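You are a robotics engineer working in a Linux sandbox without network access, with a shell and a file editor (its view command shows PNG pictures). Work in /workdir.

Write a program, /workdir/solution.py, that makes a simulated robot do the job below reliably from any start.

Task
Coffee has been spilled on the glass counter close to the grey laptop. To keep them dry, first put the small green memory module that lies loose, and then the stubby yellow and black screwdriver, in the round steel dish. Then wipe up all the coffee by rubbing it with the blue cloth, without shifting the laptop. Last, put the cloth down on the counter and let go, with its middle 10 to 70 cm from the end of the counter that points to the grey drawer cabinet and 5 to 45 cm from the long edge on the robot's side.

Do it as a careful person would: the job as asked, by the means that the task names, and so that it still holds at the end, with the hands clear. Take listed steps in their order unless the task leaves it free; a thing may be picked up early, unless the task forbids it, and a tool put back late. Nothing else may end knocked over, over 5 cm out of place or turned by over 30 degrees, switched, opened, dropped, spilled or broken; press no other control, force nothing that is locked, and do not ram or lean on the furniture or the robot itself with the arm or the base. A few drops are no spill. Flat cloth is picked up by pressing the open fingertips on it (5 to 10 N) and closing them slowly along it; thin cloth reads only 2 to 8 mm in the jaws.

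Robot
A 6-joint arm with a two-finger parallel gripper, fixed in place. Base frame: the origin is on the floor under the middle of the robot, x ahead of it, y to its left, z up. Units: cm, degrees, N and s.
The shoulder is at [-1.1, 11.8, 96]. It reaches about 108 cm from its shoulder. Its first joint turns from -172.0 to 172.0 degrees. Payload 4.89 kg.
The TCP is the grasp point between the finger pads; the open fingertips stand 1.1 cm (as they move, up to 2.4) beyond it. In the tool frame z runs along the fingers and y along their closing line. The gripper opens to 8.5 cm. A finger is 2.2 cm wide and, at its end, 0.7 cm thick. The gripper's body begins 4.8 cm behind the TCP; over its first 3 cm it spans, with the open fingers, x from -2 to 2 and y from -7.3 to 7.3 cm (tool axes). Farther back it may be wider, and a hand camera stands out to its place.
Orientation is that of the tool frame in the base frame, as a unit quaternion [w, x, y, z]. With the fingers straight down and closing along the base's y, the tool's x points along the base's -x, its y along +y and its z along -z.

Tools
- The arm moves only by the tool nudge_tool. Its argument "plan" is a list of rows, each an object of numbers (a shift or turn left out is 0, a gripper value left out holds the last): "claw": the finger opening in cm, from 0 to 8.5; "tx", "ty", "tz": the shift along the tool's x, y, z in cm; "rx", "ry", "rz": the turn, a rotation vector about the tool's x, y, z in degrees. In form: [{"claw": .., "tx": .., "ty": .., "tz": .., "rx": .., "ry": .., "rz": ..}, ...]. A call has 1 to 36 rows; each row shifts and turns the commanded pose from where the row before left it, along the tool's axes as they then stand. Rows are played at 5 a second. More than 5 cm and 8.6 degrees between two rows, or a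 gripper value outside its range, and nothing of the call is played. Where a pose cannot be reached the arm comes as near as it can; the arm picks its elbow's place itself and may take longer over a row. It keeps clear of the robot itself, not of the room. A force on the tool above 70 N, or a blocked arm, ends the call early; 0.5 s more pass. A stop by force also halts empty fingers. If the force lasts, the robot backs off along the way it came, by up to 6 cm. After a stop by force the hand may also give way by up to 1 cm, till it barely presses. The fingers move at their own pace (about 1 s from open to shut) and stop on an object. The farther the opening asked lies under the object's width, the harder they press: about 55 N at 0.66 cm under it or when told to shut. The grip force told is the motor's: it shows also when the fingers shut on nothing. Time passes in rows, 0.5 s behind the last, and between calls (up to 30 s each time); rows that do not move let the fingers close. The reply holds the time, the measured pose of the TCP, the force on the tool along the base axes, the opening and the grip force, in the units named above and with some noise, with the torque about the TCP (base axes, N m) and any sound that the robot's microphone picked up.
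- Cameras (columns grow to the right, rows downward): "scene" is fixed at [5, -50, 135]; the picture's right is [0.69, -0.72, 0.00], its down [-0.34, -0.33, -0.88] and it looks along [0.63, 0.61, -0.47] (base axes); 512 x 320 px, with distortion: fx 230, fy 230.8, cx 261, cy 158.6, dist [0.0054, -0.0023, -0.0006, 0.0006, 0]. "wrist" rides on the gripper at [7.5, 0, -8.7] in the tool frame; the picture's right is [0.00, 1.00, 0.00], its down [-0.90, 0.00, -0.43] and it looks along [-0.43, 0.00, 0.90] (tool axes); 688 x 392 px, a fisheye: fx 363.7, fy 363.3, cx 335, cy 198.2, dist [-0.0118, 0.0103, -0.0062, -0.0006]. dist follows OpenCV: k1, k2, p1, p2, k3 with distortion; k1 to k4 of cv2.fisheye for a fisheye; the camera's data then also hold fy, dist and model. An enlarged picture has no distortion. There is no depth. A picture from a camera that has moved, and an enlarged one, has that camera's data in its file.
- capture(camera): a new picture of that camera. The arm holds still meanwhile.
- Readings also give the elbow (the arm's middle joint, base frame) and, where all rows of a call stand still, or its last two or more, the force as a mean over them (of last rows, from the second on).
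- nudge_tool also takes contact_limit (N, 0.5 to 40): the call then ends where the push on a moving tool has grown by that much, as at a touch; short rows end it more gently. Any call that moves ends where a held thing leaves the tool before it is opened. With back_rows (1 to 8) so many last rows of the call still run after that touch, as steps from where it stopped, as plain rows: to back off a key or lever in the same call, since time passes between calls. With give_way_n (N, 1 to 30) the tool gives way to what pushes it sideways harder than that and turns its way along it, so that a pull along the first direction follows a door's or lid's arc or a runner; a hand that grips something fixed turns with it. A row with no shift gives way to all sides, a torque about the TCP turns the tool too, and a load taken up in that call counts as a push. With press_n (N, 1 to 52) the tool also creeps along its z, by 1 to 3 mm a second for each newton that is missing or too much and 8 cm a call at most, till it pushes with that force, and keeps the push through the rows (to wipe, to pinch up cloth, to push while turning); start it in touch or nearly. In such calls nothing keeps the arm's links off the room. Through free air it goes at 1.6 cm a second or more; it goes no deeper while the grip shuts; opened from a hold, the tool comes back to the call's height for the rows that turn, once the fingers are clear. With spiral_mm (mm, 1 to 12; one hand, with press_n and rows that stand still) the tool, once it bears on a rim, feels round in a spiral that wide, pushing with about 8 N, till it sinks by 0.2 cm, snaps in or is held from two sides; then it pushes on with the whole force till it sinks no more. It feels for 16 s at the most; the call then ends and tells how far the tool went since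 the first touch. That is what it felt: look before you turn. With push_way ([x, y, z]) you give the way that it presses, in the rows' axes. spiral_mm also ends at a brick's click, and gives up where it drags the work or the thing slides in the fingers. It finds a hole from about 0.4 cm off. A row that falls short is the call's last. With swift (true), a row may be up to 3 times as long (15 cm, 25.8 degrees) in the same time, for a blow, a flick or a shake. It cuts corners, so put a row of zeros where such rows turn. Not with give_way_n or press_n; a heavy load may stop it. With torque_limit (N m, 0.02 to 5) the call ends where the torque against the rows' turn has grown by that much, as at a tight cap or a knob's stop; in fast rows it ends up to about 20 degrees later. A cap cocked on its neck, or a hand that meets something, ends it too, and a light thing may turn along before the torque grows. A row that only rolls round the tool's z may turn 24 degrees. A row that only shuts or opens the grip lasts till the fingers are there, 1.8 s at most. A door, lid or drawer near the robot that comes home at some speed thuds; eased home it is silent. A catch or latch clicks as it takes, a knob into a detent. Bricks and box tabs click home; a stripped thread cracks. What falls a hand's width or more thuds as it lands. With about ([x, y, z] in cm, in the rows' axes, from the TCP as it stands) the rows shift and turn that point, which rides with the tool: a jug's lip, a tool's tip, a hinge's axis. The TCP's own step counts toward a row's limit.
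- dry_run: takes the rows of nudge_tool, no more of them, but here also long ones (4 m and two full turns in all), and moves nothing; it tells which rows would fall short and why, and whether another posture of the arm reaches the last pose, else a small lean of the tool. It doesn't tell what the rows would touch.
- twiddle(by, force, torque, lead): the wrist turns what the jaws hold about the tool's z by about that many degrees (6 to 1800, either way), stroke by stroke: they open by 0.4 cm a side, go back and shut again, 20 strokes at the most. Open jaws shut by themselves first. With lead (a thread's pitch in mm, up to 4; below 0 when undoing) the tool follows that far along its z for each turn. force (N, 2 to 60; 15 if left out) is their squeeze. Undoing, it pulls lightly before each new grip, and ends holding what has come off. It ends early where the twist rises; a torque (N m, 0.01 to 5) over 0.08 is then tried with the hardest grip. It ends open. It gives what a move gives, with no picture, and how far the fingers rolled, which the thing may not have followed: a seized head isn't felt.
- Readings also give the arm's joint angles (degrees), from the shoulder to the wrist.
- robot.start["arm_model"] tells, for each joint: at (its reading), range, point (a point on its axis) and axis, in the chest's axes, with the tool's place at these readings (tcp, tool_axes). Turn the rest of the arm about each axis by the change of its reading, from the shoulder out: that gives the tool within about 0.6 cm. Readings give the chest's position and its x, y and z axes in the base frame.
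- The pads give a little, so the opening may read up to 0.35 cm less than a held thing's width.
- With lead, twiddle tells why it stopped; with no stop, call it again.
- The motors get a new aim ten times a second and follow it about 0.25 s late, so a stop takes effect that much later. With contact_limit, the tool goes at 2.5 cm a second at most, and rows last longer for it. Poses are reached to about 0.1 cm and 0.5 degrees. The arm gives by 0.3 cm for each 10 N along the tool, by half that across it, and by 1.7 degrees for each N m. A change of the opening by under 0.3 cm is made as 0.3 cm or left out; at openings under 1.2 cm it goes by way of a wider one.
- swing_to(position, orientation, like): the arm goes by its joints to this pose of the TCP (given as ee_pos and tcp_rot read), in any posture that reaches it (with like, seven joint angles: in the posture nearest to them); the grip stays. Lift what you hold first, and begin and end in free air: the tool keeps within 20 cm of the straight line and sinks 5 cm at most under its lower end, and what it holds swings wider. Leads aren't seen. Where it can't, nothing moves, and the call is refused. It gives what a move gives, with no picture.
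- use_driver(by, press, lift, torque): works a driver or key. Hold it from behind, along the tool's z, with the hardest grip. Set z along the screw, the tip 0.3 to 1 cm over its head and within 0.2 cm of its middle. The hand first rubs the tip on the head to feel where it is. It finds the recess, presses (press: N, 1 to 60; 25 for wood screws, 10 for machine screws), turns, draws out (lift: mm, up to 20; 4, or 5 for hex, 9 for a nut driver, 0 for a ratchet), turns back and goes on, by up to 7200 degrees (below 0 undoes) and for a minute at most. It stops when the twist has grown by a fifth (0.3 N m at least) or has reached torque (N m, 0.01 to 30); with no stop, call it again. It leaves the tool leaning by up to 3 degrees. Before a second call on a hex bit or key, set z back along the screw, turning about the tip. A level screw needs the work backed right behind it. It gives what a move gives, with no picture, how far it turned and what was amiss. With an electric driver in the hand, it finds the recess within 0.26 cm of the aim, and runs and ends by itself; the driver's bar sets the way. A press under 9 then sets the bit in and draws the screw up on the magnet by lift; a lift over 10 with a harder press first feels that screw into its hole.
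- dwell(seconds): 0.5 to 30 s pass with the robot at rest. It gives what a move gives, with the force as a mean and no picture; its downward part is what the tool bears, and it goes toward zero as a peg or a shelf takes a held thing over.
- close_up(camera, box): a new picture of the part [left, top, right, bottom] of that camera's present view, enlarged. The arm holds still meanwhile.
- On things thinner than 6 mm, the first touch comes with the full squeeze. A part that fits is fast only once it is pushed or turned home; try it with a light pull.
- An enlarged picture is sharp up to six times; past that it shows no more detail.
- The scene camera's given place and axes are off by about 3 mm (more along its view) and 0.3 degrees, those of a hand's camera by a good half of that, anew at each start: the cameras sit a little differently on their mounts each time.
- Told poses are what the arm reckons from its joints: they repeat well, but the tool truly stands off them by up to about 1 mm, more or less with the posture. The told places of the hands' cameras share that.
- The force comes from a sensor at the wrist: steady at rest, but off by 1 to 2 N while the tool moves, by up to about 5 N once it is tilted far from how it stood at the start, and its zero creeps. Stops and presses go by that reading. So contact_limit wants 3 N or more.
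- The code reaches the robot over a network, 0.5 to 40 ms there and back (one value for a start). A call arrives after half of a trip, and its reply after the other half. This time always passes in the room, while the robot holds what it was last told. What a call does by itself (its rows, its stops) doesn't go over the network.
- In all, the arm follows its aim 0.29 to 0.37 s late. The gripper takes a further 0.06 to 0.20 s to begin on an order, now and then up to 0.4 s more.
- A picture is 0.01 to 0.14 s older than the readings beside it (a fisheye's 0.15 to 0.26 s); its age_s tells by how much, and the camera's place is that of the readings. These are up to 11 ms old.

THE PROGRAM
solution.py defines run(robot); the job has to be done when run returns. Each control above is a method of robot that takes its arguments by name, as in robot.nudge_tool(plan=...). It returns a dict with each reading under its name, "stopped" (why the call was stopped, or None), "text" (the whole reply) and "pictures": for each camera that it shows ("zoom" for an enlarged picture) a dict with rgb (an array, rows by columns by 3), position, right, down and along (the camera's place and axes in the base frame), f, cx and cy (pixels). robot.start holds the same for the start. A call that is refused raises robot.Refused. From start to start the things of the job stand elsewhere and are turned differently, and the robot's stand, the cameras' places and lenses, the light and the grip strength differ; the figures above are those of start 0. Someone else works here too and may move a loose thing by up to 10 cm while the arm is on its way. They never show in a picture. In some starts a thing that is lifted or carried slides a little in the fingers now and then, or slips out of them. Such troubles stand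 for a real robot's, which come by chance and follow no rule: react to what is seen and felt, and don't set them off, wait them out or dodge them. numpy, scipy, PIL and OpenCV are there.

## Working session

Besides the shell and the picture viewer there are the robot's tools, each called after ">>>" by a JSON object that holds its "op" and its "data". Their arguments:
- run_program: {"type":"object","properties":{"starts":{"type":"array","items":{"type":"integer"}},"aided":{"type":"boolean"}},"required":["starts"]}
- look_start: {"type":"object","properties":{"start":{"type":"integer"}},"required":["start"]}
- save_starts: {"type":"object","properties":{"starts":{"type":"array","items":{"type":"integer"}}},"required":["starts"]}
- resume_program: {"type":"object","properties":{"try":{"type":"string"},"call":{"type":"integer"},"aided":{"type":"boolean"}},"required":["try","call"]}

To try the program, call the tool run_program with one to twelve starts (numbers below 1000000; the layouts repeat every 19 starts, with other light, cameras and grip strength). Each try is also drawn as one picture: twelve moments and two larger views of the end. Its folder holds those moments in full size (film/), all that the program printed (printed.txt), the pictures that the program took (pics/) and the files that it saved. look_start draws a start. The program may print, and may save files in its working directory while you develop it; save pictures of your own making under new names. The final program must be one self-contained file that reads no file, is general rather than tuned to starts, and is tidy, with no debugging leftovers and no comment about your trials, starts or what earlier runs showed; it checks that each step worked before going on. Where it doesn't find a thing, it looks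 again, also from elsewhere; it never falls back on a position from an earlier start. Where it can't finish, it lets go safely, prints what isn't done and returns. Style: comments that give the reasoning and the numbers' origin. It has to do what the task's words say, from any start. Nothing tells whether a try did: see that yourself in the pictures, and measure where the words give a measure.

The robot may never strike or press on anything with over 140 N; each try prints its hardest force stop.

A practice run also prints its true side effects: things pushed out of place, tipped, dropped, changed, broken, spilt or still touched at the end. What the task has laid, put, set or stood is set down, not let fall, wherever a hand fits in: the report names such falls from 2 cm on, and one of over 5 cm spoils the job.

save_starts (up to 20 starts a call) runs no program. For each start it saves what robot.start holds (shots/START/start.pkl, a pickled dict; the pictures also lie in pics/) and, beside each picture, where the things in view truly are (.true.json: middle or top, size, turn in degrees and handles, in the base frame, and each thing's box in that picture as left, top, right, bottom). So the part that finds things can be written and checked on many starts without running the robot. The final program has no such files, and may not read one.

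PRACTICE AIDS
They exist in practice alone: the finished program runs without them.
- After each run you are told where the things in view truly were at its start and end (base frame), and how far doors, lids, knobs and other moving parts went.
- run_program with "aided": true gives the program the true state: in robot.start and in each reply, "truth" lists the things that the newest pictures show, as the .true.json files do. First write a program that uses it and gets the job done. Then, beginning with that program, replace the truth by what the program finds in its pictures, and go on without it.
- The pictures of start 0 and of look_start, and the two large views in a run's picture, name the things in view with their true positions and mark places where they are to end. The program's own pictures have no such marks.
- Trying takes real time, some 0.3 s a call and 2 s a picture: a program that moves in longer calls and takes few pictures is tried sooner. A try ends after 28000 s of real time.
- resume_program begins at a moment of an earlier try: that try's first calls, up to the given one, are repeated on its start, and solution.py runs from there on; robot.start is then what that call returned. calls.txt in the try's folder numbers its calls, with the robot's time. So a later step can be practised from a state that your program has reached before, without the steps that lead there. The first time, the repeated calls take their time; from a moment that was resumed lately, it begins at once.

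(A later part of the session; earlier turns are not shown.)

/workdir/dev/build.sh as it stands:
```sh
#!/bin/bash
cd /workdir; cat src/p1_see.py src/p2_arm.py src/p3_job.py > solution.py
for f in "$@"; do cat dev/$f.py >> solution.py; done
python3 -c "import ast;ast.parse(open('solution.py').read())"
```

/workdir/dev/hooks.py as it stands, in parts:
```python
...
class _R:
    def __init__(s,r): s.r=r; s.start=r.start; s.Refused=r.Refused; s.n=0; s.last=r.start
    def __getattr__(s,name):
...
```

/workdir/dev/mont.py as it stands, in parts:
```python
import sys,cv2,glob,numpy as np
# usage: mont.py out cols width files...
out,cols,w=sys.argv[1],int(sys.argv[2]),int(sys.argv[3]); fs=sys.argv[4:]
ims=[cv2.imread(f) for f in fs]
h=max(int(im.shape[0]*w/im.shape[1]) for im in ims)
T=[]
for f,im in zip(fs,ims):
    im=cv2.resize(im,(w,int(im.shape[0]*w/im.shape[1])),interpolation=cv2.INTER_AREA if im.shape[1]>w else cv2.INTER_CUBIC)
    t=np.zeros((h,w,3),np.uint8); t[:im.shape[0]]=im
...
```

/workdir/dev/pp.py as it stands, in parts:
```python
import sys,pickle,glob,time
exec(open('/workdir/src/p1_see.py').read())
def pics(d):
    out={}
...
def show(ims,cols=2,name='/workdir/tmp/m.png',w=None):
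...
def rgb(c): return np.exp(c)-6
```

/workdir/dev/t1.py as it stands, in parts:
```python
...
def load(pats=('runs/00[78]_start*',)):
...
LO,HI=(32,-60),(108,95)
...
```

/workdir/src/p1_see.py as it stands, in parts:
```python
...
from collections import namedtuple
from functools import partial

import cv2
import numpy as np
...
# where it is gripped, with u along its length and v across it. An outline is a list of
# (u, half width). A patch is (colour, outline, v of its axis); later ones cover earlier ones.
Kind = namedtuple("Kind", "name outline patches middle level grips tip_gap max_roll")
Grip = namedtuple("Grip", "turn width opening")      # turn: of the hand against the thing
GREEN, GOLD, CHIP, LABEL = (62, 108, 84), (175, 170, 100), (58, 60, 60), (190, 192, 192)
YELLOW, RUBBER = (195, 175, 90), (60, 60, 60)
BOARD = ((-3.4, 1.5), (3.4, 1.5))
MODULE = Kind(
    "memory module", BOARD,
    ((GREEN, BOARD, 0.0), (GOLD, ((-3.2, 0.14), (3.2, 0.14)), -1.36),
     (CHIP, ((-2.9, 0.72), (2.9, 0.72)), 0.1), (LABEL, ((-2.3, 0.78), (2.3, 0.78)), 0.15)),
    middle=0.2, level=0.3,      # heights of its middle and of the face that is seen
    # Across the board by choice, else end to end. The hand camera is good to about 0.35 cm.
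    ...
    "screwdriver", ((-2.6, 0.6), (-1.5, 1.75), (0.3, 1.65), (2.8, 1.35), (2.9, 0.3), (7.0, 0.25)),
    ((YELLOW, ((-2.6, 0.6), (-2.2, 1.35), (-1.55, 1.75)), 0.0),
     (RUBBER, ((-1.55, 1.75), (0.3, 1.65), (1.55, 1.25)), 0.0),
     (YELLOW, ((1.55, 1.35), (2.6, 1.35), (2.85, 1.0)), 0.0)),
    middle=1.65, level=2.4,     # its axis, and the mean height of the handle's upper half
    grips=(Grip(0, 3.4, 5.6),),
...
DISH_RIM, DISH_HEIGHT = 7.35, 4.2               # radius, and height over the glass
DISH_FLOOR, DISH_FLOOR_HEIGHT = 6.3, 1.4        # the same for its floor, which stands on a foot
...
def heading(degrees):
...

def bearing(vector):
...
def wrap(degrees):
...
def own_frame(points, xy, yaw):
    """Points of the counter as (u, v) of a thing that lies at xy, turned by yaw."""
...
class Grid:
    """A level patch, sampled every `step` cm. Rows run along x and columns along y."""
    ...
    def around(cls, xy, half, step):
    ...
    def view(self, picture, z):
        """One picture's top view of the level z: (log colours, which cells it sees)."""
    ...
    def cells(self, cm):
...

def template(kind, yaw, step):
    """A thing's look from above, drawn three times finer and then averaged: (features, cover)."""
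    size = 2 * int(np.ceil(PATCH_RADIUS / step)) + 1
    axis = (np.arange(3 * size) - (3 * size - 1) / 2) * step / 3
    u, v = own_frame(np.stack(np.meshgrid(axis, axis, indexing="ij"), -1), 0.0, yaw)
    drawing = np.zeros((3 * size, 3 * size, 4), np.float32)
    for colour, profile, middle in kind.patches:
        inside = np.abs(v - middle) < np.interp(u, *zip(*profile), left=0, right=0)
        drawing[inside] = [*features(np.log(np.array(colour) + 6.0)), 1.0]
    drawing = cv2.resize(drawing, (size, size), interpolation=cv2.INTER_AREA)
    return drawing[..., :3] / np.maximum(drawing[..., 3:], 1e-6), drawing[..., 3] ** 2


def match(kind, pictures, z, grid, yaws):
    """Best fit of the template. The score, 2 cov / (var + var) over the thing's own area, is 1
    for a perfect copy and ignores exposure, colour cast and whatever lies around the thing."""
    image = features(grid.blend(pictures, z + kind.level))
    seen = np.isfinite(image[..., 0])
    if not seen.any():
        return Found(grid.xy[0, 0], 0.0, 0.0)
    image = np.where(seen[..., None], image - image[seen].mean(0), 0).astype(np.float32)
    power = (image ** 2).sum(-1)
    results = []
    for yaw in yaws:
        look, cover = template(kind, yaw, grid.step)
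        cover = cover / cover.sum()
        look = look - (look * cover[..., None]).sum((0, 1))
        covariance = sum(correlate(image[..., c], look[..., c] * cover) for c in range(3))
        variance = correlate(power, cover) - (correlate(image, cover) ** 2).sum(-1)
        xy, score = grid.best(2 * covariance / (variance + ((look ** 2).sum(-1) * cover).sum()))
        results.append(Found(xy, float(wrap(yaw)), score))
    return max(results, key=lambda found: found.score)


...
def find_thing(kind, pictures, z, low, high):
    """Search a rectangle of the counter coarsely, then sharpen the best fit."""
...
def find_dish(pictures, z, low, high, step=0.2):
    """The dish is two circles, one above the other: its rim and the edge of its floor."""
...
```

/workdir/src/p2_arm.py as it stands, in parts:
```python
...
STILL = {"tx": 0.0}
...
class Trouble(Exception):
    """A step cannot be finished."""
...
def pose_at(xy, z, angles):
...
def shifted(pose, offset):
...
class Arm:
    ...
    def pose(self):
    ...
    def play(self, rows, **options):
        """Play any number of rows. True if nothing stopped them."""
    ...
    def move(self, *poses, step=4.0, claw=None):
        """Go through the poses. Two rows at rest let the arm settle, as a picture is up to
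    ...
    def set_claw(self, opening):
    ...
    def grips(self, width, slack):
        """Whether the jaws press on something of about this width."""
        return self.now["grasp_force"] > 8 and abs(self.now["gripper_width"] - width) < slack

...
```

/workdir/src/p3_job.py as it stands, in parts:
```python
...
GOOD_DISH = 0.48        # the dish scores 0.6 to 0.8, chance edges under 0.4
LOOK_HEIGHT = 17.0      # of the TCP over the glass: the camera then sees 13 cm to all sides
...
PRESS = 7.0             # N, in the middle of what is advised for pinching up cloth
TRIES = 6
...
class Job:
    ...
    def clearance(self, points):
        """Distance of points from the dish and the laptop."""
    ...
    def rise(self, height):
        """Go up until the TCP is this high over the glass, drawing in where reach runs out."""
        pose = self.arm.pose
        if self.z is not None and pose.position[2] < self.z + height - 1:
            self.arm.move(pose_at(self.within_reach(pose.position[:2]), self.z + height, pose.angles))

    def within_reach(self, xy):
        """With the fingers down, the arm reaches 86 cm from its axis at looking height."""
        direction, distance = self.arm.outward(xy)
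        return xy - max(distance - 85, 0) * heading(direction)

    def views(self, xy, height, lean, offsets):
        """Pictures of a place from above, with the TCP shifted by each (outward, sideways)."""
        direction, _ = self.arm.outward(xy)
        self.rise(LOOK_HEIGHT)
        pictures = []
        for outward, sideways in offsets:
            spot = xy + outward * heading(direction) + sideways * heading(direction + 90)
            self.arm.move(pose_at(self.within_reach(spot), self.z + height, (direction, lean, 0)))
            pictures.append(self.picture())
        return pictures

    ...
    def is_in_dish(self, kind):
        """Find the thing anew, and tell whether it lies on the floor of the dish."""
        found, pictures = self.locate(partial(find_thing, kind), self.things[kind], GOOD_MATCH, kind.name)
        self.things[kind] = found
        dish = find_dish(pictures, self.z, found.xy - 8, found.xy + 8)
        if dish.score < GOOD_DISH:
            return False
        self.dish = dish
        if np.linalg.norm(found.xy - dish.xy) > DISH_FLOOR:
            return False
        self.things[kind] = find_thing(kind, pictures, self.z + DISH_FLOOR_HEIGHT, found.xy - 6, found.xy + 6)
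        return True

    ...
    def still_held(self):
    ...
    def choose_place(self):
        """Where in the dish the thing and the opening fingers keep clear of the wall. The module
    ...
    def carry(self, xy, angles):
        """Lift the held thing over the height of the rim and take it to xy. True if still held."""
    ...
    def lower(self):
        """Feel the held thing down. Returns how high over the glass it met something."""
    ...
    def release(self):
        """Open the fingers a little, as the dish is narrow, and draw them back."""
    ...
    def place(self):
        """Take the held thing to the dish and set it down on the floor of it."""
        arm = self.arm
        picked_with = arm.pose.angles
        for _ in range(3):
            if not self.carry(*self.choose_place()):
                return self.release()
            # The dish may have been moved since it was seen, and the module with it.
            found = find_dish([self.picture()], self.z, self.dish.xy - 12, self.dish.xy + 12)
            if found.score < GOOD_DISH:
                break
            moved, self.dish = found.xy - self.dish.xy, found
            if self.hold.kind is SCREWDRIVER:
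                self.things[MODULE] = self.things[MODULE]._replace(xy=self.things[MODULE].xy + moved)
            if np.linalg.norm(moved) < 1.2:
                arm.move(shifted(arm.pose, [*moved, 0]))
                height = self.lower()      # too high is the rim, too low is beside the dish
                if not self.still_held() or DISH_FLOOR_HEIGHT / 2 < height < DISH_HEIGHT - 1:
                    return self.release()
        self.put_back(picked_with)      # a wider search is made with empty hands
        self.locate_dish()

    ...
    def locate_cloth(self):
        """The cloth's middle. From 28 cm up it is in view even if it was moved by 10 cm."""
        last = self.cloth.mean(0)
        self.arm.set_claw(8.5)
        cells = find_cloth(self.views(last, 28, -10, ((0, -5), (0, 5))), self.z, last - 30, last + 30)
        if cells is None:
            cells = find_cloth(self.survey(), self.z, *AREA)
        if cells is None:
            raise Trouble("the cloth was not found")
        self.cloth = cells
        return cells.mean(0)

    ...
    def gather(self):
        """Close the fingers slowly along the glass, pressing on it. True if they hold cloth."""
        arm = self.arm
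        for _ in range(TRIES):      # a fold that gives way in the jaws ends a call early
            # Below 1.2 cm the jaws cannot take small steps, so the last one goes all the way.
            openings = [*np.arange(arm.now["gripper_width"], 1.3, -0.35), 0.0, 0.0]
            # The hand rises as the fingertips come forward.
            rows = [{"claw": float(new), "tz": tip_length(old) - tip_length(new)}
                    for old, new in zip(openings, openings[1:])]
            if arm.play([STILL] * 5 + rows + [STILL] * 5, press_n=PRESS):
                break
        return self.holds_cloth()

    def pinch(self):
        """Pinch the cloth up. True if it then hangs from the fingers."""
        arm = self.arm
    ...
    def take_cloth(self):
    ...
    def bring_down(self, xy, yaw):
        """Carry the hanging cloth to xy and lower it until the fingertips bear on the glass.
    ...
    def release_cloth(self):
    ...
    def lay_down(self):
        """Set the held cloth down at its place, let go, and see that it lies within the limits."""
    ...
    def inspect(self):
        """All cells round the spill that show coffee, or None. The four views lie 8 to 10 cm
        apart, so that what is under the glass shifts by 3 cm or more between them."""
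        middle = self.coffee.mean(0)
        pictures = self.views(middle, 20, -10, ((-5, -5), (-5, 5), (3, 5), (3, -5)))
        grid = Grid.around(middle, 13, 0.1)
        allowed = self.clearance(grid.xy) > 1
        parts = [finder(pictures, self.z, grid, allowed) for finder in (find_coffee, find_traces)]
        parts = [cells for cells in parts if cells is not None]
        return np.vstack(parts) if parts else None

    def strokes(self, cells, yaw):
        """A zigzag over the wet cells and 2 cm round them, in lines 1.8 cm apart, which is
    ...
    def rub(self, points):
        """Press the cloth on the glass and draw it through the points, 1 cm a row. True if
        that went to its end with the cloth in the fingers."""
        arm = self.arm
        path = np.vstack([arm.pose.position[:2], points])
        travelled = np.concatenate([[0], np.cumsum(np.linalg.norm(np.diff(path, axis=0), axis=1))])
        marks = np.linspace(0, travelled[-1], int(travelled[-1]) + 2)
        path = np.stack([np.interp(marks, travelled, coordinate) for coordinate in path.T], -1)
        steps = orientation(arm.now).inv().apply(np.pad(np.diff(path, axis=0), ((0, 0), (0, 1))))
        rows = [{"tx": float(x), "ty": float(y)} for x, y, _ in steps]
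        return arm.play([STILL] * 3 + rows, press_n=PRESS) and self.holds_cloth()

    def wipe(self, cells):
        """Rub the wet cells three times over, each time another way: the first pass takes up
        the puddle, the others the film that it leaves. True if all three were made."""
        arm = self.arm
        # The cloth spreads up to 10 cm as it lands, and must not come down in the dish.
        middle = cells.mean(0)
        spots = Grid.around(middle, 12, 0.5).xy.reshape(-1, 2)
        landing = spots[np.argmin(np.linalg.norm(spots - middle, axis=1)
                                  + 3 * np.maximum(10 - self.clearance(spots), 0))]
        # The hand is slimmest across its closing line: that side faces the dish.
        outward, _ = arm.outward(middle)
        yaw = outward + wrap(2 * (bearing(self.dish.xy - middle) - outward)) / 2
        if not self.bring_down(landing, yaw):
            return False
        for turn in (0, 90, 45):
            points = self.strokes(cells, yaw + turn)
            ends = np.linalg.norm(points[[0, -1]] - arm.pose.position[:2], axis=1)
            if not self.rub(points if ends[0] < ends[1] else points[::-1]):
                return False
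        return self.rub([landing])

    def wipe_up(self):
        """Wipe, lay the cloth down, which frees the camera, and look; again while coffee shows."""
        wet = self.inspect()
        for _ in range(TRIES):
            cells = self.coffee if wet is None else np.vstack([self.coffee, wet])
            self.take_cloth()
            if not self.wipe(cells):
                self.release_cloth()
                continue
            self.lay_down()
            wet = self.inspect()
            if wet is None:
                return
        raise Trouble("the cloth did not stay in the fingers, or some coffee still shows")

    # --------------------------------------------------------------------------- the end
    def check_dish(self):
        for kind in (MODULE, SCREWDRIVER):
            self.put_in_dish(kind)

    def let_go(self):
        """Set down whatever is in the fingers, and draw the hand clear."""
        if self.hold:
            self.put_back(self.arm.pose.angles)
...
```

```bash
cd /workdir && python3 - <<'E'
exec(open('/workdir/dev/pp.py').read())
a=pics('runs/016_start7'); P=list(a.values()); t=[t for t in P[-1]['truth'] if 'eight' in t['name']][0]
g=Grid.around(np.array(t['centre'][:2]),5,0.025)
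c=g.view(P[-1],80.3)[0]
show([P[-2]['rgb'],rgb(c)])
u,v=own_frame(g.xy,np.array(t['centre'][:2]),t['yaw'])
print(np.round([rgb(c[(abs(u-x)<.05)&(abs(v)<.3)].mean(0))[1] for x in np.arange(-3.6,3.7,.15)]))
print(np.round([rgb(c[(abs(v-x)<.05)&(abs(u-.75)<.3)].mean(0)) for x in np.arange(-1.8,1.9,.2)]).tolist())
E
```

```text
Traceback (most recent call last):
  File "<stdin>", line 2, in <module>
IndexError: list index out of range
```

View /workdir/tmp/m.png

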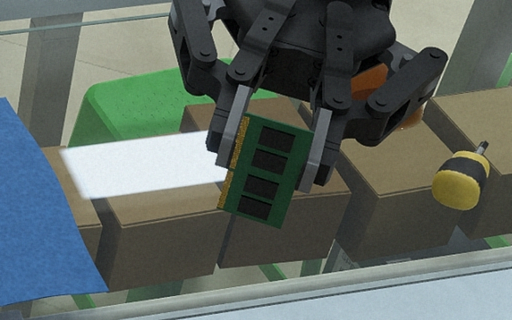

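```bash
cd /workdir && cut -c1-200 runs/016_start7/log.txt | head -14; python3 dev/mont.py tmp/m.png 3 450 runs/016_start7/film/*.png 2>/dev/null; ls runs/016_start7/film | head -20
```

```text
    #1 t41 n7 [82.12, 13.55, 102.34] F [0.2, -0.6, -0.2] w 2.99 20.1 
    #2 t46 n23 [58.02, 17.99, 103.89] F [-0.4, -1.7, -5.5] w 2.99 20.5 
    #3 t48 n6 [58.08, 17.92, 103.97] F [-0.4, -0.4, -7.1] w 2.99 20.8 
    #4 t50 n6 [58.01, 17.92, 97.92] F [-0.7, -0.4, -6.8] w 2.99 20.6 
    #5 t53 n4 [58.01, 17.92, 97.92] F [-0.7, -0.3, -6.6] w 8.51 0.0  heard: thud
    #6 t54 n4 [58.03, 17.94, 103.94] F [-0.7, -0.3, -7.7] w 8.51 0.0 
    #7 t56 n7 [58.03, 17.98, 103.93] F [-1.1, -1.4, -6.1] w 8.51 0.1 
    #8 t60 n13 [59.96, 10.0, 123.02] F [0.2, -0.4, -1.9] w 8.51 0.1 
    #9 picture
    #10 picture
Traceback (most recent call last):
  File "solution.py", line 553, in run
    _run(r)
    ~~~~^^^
00_37s.png
01_37s.png
02_47s.png
03_47s.png
04_47s.png
05_53s.png
06_53s.png
07_60s.png
08_60s.png
09_60s.png
10_60s.png
11_60s.png
```

View /workdir/runs/016_start7/film.png

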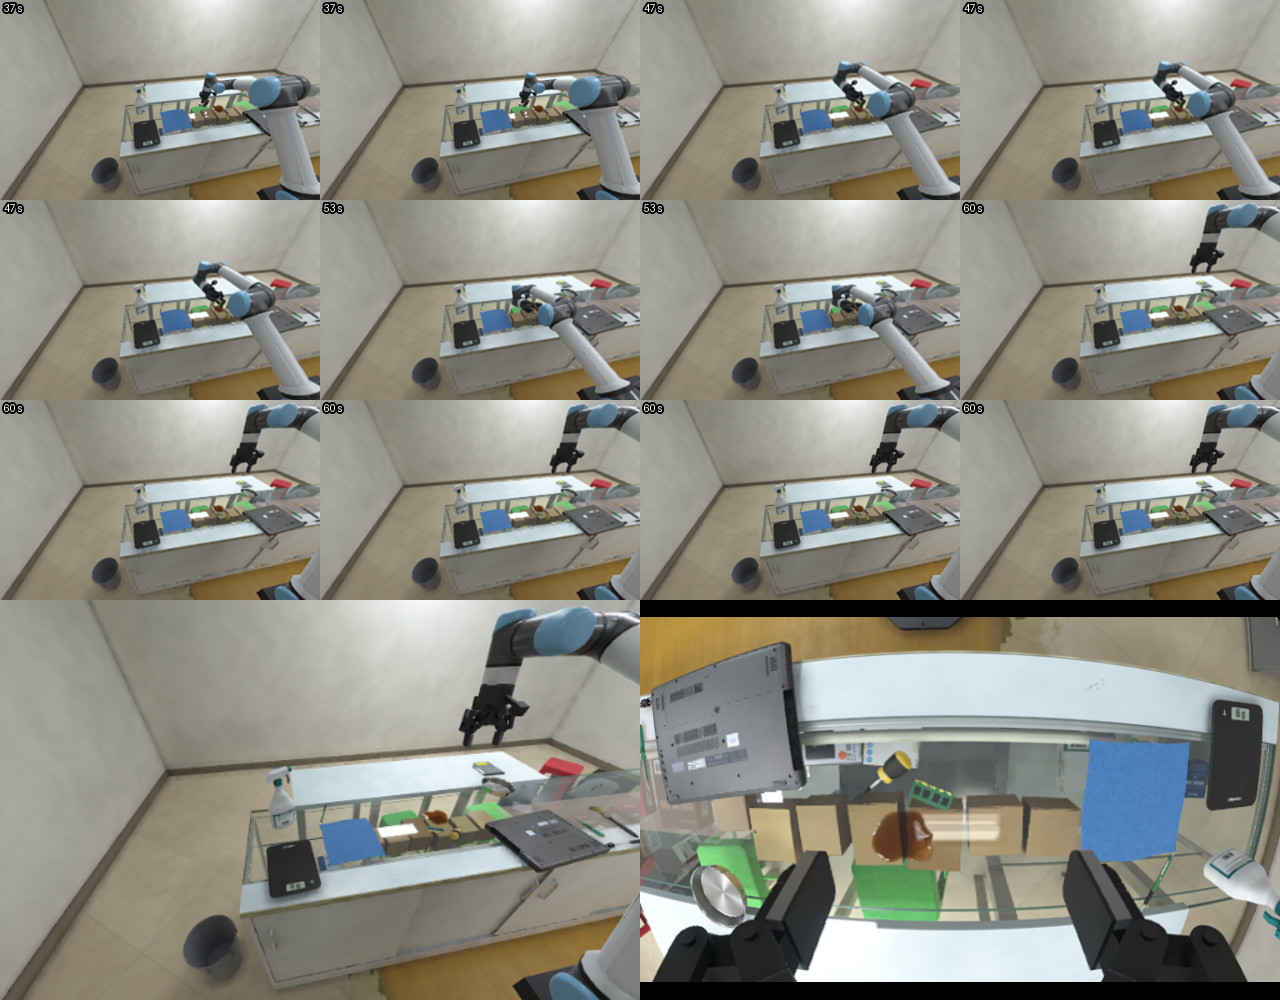

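```bash
cd /workdir && python3 - <<'E'
s=open('src/p1_see.py').read()
s=s.replace('''# (u, half width). A patch is (colour, outline, v of its axis); later ones cover earlier ones.
Kind = namedtuple("Kind", "name outline patches middle level grips tip_gap max_roll")''','''# (u, half width). A face that may lie uppermost is a list of patches, each (colour, outline,
# v of its axis); later ones cover earlier ones.
Kind = namedtuple("Kind", "name outline faces middle level grips tip_gap max_roll")''')
s=s.replace('''MODULE = Kind(
    "memory module", BOARD,
    ((GREEN, BOARD, 0.0), (GOLD, ((-3.2, 0.14), (3.2, 0.14)), -1.36),
     (CHIP, ((-2.9, 0.72), (2.9, 0.72)), 0.1), (LABEL, ((-2.3, 0.78), (2.3, 0.78)), 0.15)),
''','''CHIPS_FACE = [(GREEN, BOARD, 0.0), (GOLD, ((-3.2, 0.14), (3.2, 0.14)), -1.36)] + [
    (CHIP, ((u - 0.58, 0.72), (u + 0.58, 0.72)), 0.1) for u in (-2.3, -0.77, 0.77, 2.3)]
LABEL_FACE = CHIPS_FACE + [(LABEL, ((-2.3, 0.78), (2.3, 0.78)), 0.15)]
HANDLE = [(YELLOW, ((-2.6, 0.6), (-2.2, 1.35), (-1.55, 1.75)), 0.0),
          (RUBBER, ((-1.55, 1.75), (0.3, 1.65), (1.55, 1.25)), 0.0),
          (YELLOW, ((1.55, 1.35), (2.6, 1.35), (2.85, 1.0)), 0.0)]
MODULE = Kind(
    "memory module", BOARD, (LABEL_FACE, CHIPS_FACE),
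''')
s=s.replace('''    ((YELLOW, ((-2.6, 0.6), (-2.2, 1.35), (-1.55, 1.75)), 0.0),
     (RUBBER, ((-1.55, 1.75), (0.3, 1.65), (1.55, 1.25)), 0.0),
     (YELLOW, ((1.55, 1.35), (2.6, 1.35), (2.85, 1.0)), 0.0)),
''','''    (HANDLE,),
''')
s=s.replace("def template(kind, yaw, step):\n    \"\"\"A thing's look","def template(face, yaw, step):\n    \"\"\"A face's look").replace("in kind.patches:","in face:")
s=s.replace('''    for yaw in yaws:
        look, cover = template(kind, yaw, grid.step)
''','''    for face, yaw in product(kind.faces, yaws):
        look, cover = template(face, yaw, grid.step)
''')
s=s.replace("from functools import partial\n","from functools import partial\nfrom itertools import product\n")
open('src/p1_see.py','w').write(s)
E
cat > dev/t6.py <<'E'
exec(open('dev/t1.py').read().split("if __name__")[0])
exec(open('dev/pp.py').read())
U=MODULE._replace(faces=(CHIPS_FACE,)); L=MODULE._replace(faces=(LABEL_FACE,))
p=list(pics('runs/016_start7').values())[0]
print('flipped',find_thing(U,[p],80,LO,HI),find_thing(L,[p],80,LO,HI).score)
for d in load():
    o=[]
    f=find_thing(U,d['survey'],80,LO,HI); o.append('survey U %.2f %s L %.2f'%(f.score,np.round(f.xy-d['off']),find_thing(L,d['survey'],80,LO,HI).score))
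    for k in ('memory','stubby','dish'):
        p=d['pics'][k]; c=p['position'][:2]+[9,0]; f=find_thing(U,[p],80,c-15,c+15); o.append('%.2f'%f.score+('*' if np.linalg.norm(f.xy-d['module']['centre'][:2])<3 else ''))
    print(d['n'],*o)
E
python3 dev/t6.py
```

```text
flipped Found(xy=array([67.65,  6.6 ]), yaw=-112.0, score=0.6479738354682922) 0.5180525779724121
0 survey U 0.50 [61. 27.] L 0.85 0.62* 0.34 0.40
1 survey U 0.48 [88. 20.] L 0.80 0.61* 0.29 0.39
2 survey U 0.51 [65. 25.] L 0.89 0.59* 0.56* 0.41
3 survey U 0.47 [87. 13.] L 0.77 0.61* 0.33 0.41
4 survey U 0.52 [70. 28.] L 0.88 0.60* 0.35 0.41
5 survey U 0.56 [70. 20.] L 0.87 0.62* 0.60* 0.37
6 survey U 0.41 [ 91. -47.] L 0.71 0.60* 0.35 0.36
7 survey U 0.42 [87. 14.] L 0.75 0.60* 0.37 0.41
8 survey U 0.39 [ 90. -51.] L 0.75 0.58* 0.30 0.41
9 survey U 0.54 [76. 11.] L 0.86 0.64* 0.59* 0.40
10 survey U 0.51 [86. 14.] L 0.81 0.60* 0.33 0.32
11 survey U 0.43 [94. 27.] L 0.81 0.57* 0.37 0.38
12 survey U 0.49 [81. 12.] L 0.80 0.62* 0.26 0.41
13 survey U 0.51 [64. 25.] L 0.87 0.61* 0.35 0.40
14 survey U 0.51 [57. 18.] L 0.83 0.61* 0.40* 0.33
15 survey U 0.48 [92. 14.] L 0.80 0.62* 0.35 0.41
16 survey U 0.43 [91. 35.] L 0.80 0.58* 0.32 0.37
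17 survey U 0.49 [62. 16.] L 0.83 0.61* 0.38 0.40
18 survey U 0.49 [72. 12.] L 0.85 0.61* 0.51* 0.39
```

```bash
cd /workdir && python3 - <<'E'
s=open('src/p3_job.py').read()
def rep(a,b):
    global s
    assert s.count(a)==1,(s.count(a),a)
    s=s.replace(a,b)
rep('''        self.things[kind] = found
        twist = wrap(2 * (found.yaw - before.yaw)) / 2
''','''        # From this low the screwdriver's tip may be out of sight: its direction is kept.
        twist = wrap(2 * (found.yaw - before.yaw)) / 2
        self.things[kind] = found = found._replace(yaw=before.yaw + twist)
''')
rep('''            if np.linalg.norm(moved) < 1.2:
                arm.move(shifted(arm.pose, [*moved, 0]))
                height = self.lower()      # too high is the rim, too low is beside the dish
                if not self.still_held() or DISH_FLOOR_HEIGHT / 2 < height < DISH_HEIGHT - 1:
                    return self.release()
''','''            if np.linalg.norm(moved) > 1.2:
                continue
            arm.move(shifted(arm.pose, [*moved, 0]))
            if not self.still_held():
                return self.release()
            over_floor = self.lower() - DISH_FLOOR_HEIGHT      # 0.4 cm where it rests on the module
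            if abs(over_floor) < 0.7 or not self.still_held():
                return self.release()
            if over_floor > 0:      # it met the wall: its long end may point the other way
                points = self.hold.points
                self.hold = self.hold._replace(points=points[0] + (points - points[0]) * [-1, -1, 1])
''')
rep('''        for _ in range(3):
            if not self.carry(*self.choose_place()):''','''        for _ in range(4):
            if not self.carry(*self.choose_place()):''')
rep('''            if arm.play([STILL] * 5 + rows + [STILL] * 5, press_n=PRESS):
                break
''','''            if arm.play([STILL] * 5 + rows + [STILL] * 5, press_n=PRESS):
                break
        if arm.now["grasp_force"] < 25:      # the jaws stopped on a fold that has since flattened
            arm.set_claw(arm.now["gripper_width"] + 0.3)
            arm.set_claw(0.0)
''')
rep('''            self.arm.move(pose_at(self.within_reach(pose.position[:2]), self.z + height, pose.angles))

    def within_reach(self, xy):
        """With the fingers down, the arm reaches 86 cm from its axis at looking height."""
        direction, distance = self.arm.outward(xy)
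        return xy - max(distance - 85, 0) * heading(direction)
''','''            self.arm.move(self.within_reach(pose.position[:2], height, pose.angles))

    def within_reach(self, xy, height, angles):
        """The pose, drawn in as far as need be. With the fingers down the arm reaches 86 cm from
        its axis at looking height, 0.3 cm less per cm higher and 0.4 less per degree leant in."""
        direction, distance = self.arm.outward(xy)
        reach = 85 - 0.3 * (height - LOOK_HEIGHT) + 0.4 * min(angles[1], 0)
        return pose_at(xy - max(distance - reach, 0) * heading(direction), self.z + height, angles)
''')
rep("self.arm.move(pose_at(self.within_reach(spot), self.z + height, (direction, lean, 0)))","self.arm.move(self.within_reach(spot, height, (direction, lean, 0)))")
rep("((0, -5), (0, 5))","((0, -7), (0, 7))")
rep('''        grid = Grid.around(middle, 13, 0.1)
        allowed = self.clearance(grid.xy) > 1
''','''        dish = find_dish(pictures, self.z, self.dish.xy - 12, self.dish.xy + 12)
        if dish.score > GOOD_DISH:
            self.dish = dish
        # The cloth smears coffee no farther than 8 cm; the filters need a border beyond that.
        grid = Grid.around(middle, np.abs(self.coffee - middle).max() + 12, 0.1)
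        allowed = (self.clearance(grid.xy) > 1) & (cKDTree(self.coffee).query(grid.xy)[0] < 8)
''')
a=s.index('    def wipe(self, cells):'); b=s.index('    # --------------------------------------------------------------------------- the end')
s=s[:a]+'''    def wipe(self, cells):
        """Take the cloth and rub the wet cells three times over, each time another way: the
        first pass takes up the puddle, the others the film that it leaves."""
        # The cloth spreads up to 10 cm as it lands, and must not come down in the dish.
        middle = cells.mean(0)
        spots = Grid.around(middle, 12, 0.5).xy.reshape(-1, 2)
        landing = spots[np.argmin(np.linalg.norm(spots - middle, axis=1)
                                  + 3 * np.maximum(10 - self.clearance(spots), 0))]
        # The hand is slimmest across its closing line: that side faces the dish.
        outward, _ = self.arm.outward(middle)
        yaw = outward + wrap(2 * (bearing(self.dish.xy - middle) - outward)) / 2
        paths = [self.strokes(cells, yaw + turn) for turn in (0, 90, 45)] + [landing[None]]
        for _ in range(TRIES):      # after a slip it goes on with the pass that was cut short
            self.take_cloth()
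            if self.bring_down(landing, yaw):
                while paths and self.rub(paths[0]):
                    paths.pop(0)
                if not paths:
                    return
            self.release_cloth()
        raise Trouble("the cloth did not stay in the fingers")

    def wipe_up(self):
        """Wipe, lay the cloth down, which frees the camera, and look; again while coffee shows."""
        wet = self.inspect()
        for _ in range(3):
            self.wipe(self.coffee if wet is None else np.vstack([self.coffee, wet]))
            self.lay_down()
            wet = self.inspect()
            if wet is None:
                return
        raise Trouble("some coffee still shows after three wipes")

'''+s[b:]
rep('''        """Press the cloth on the glass and draw it through the points, 1 cm a row. True if
        that went to its end with the cloth in the fingers."""
        arm = self.arm
        path = np.vstack([arm.pose.position[:2], points])
''','''        """Press the cloth on the glass and draw it through the points from their nearer end,
        1 cm a row. True if that went to its end with the cloth in the fingers."""
        arm = self.arm
        first, last = np.linalg.norm(points[[0, -1]] - arm.pose.position[:2], axis=1)
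        path = np.vstack([arm.pose.position[:2], points if first < last else points[::-1]])
''')
open('src/p3_job.py','w').write(s)
s=open('src/p2_arm.py').read()
rep('self.now["grasp_force"] > 8','self.now["grasp_force"] > 3')
open('src/p2_arm.py','w').write(s)
s=open('dev/hooks.py').read()
rep("s.n=0; s.last=r.start","s.n=0; s.last=r.start; s.start.setdefault('arm_model',{'point':[[6,0,0]]}); s.start.setdefault('chest position',[0,0,96])")
open('dev/hooks.py','w').write(s)
E
python3 -c "
import pickle;s=pickle.load(open('/workdir/shots/0/start.pkl','rb'));print(s['arm_model']['point'][0],s['chest position'])"; tail -4 runs/016_start7/calls.txt; dev/build.sh hooks
```

```text
[6.0, 0.0, 0.0] [-0.0, -0.02, 95.99]
28 56.5 s nudge_tool
29 59.9 s nudge_tool
30 59.9 s capture
31 60.0 s capture
```

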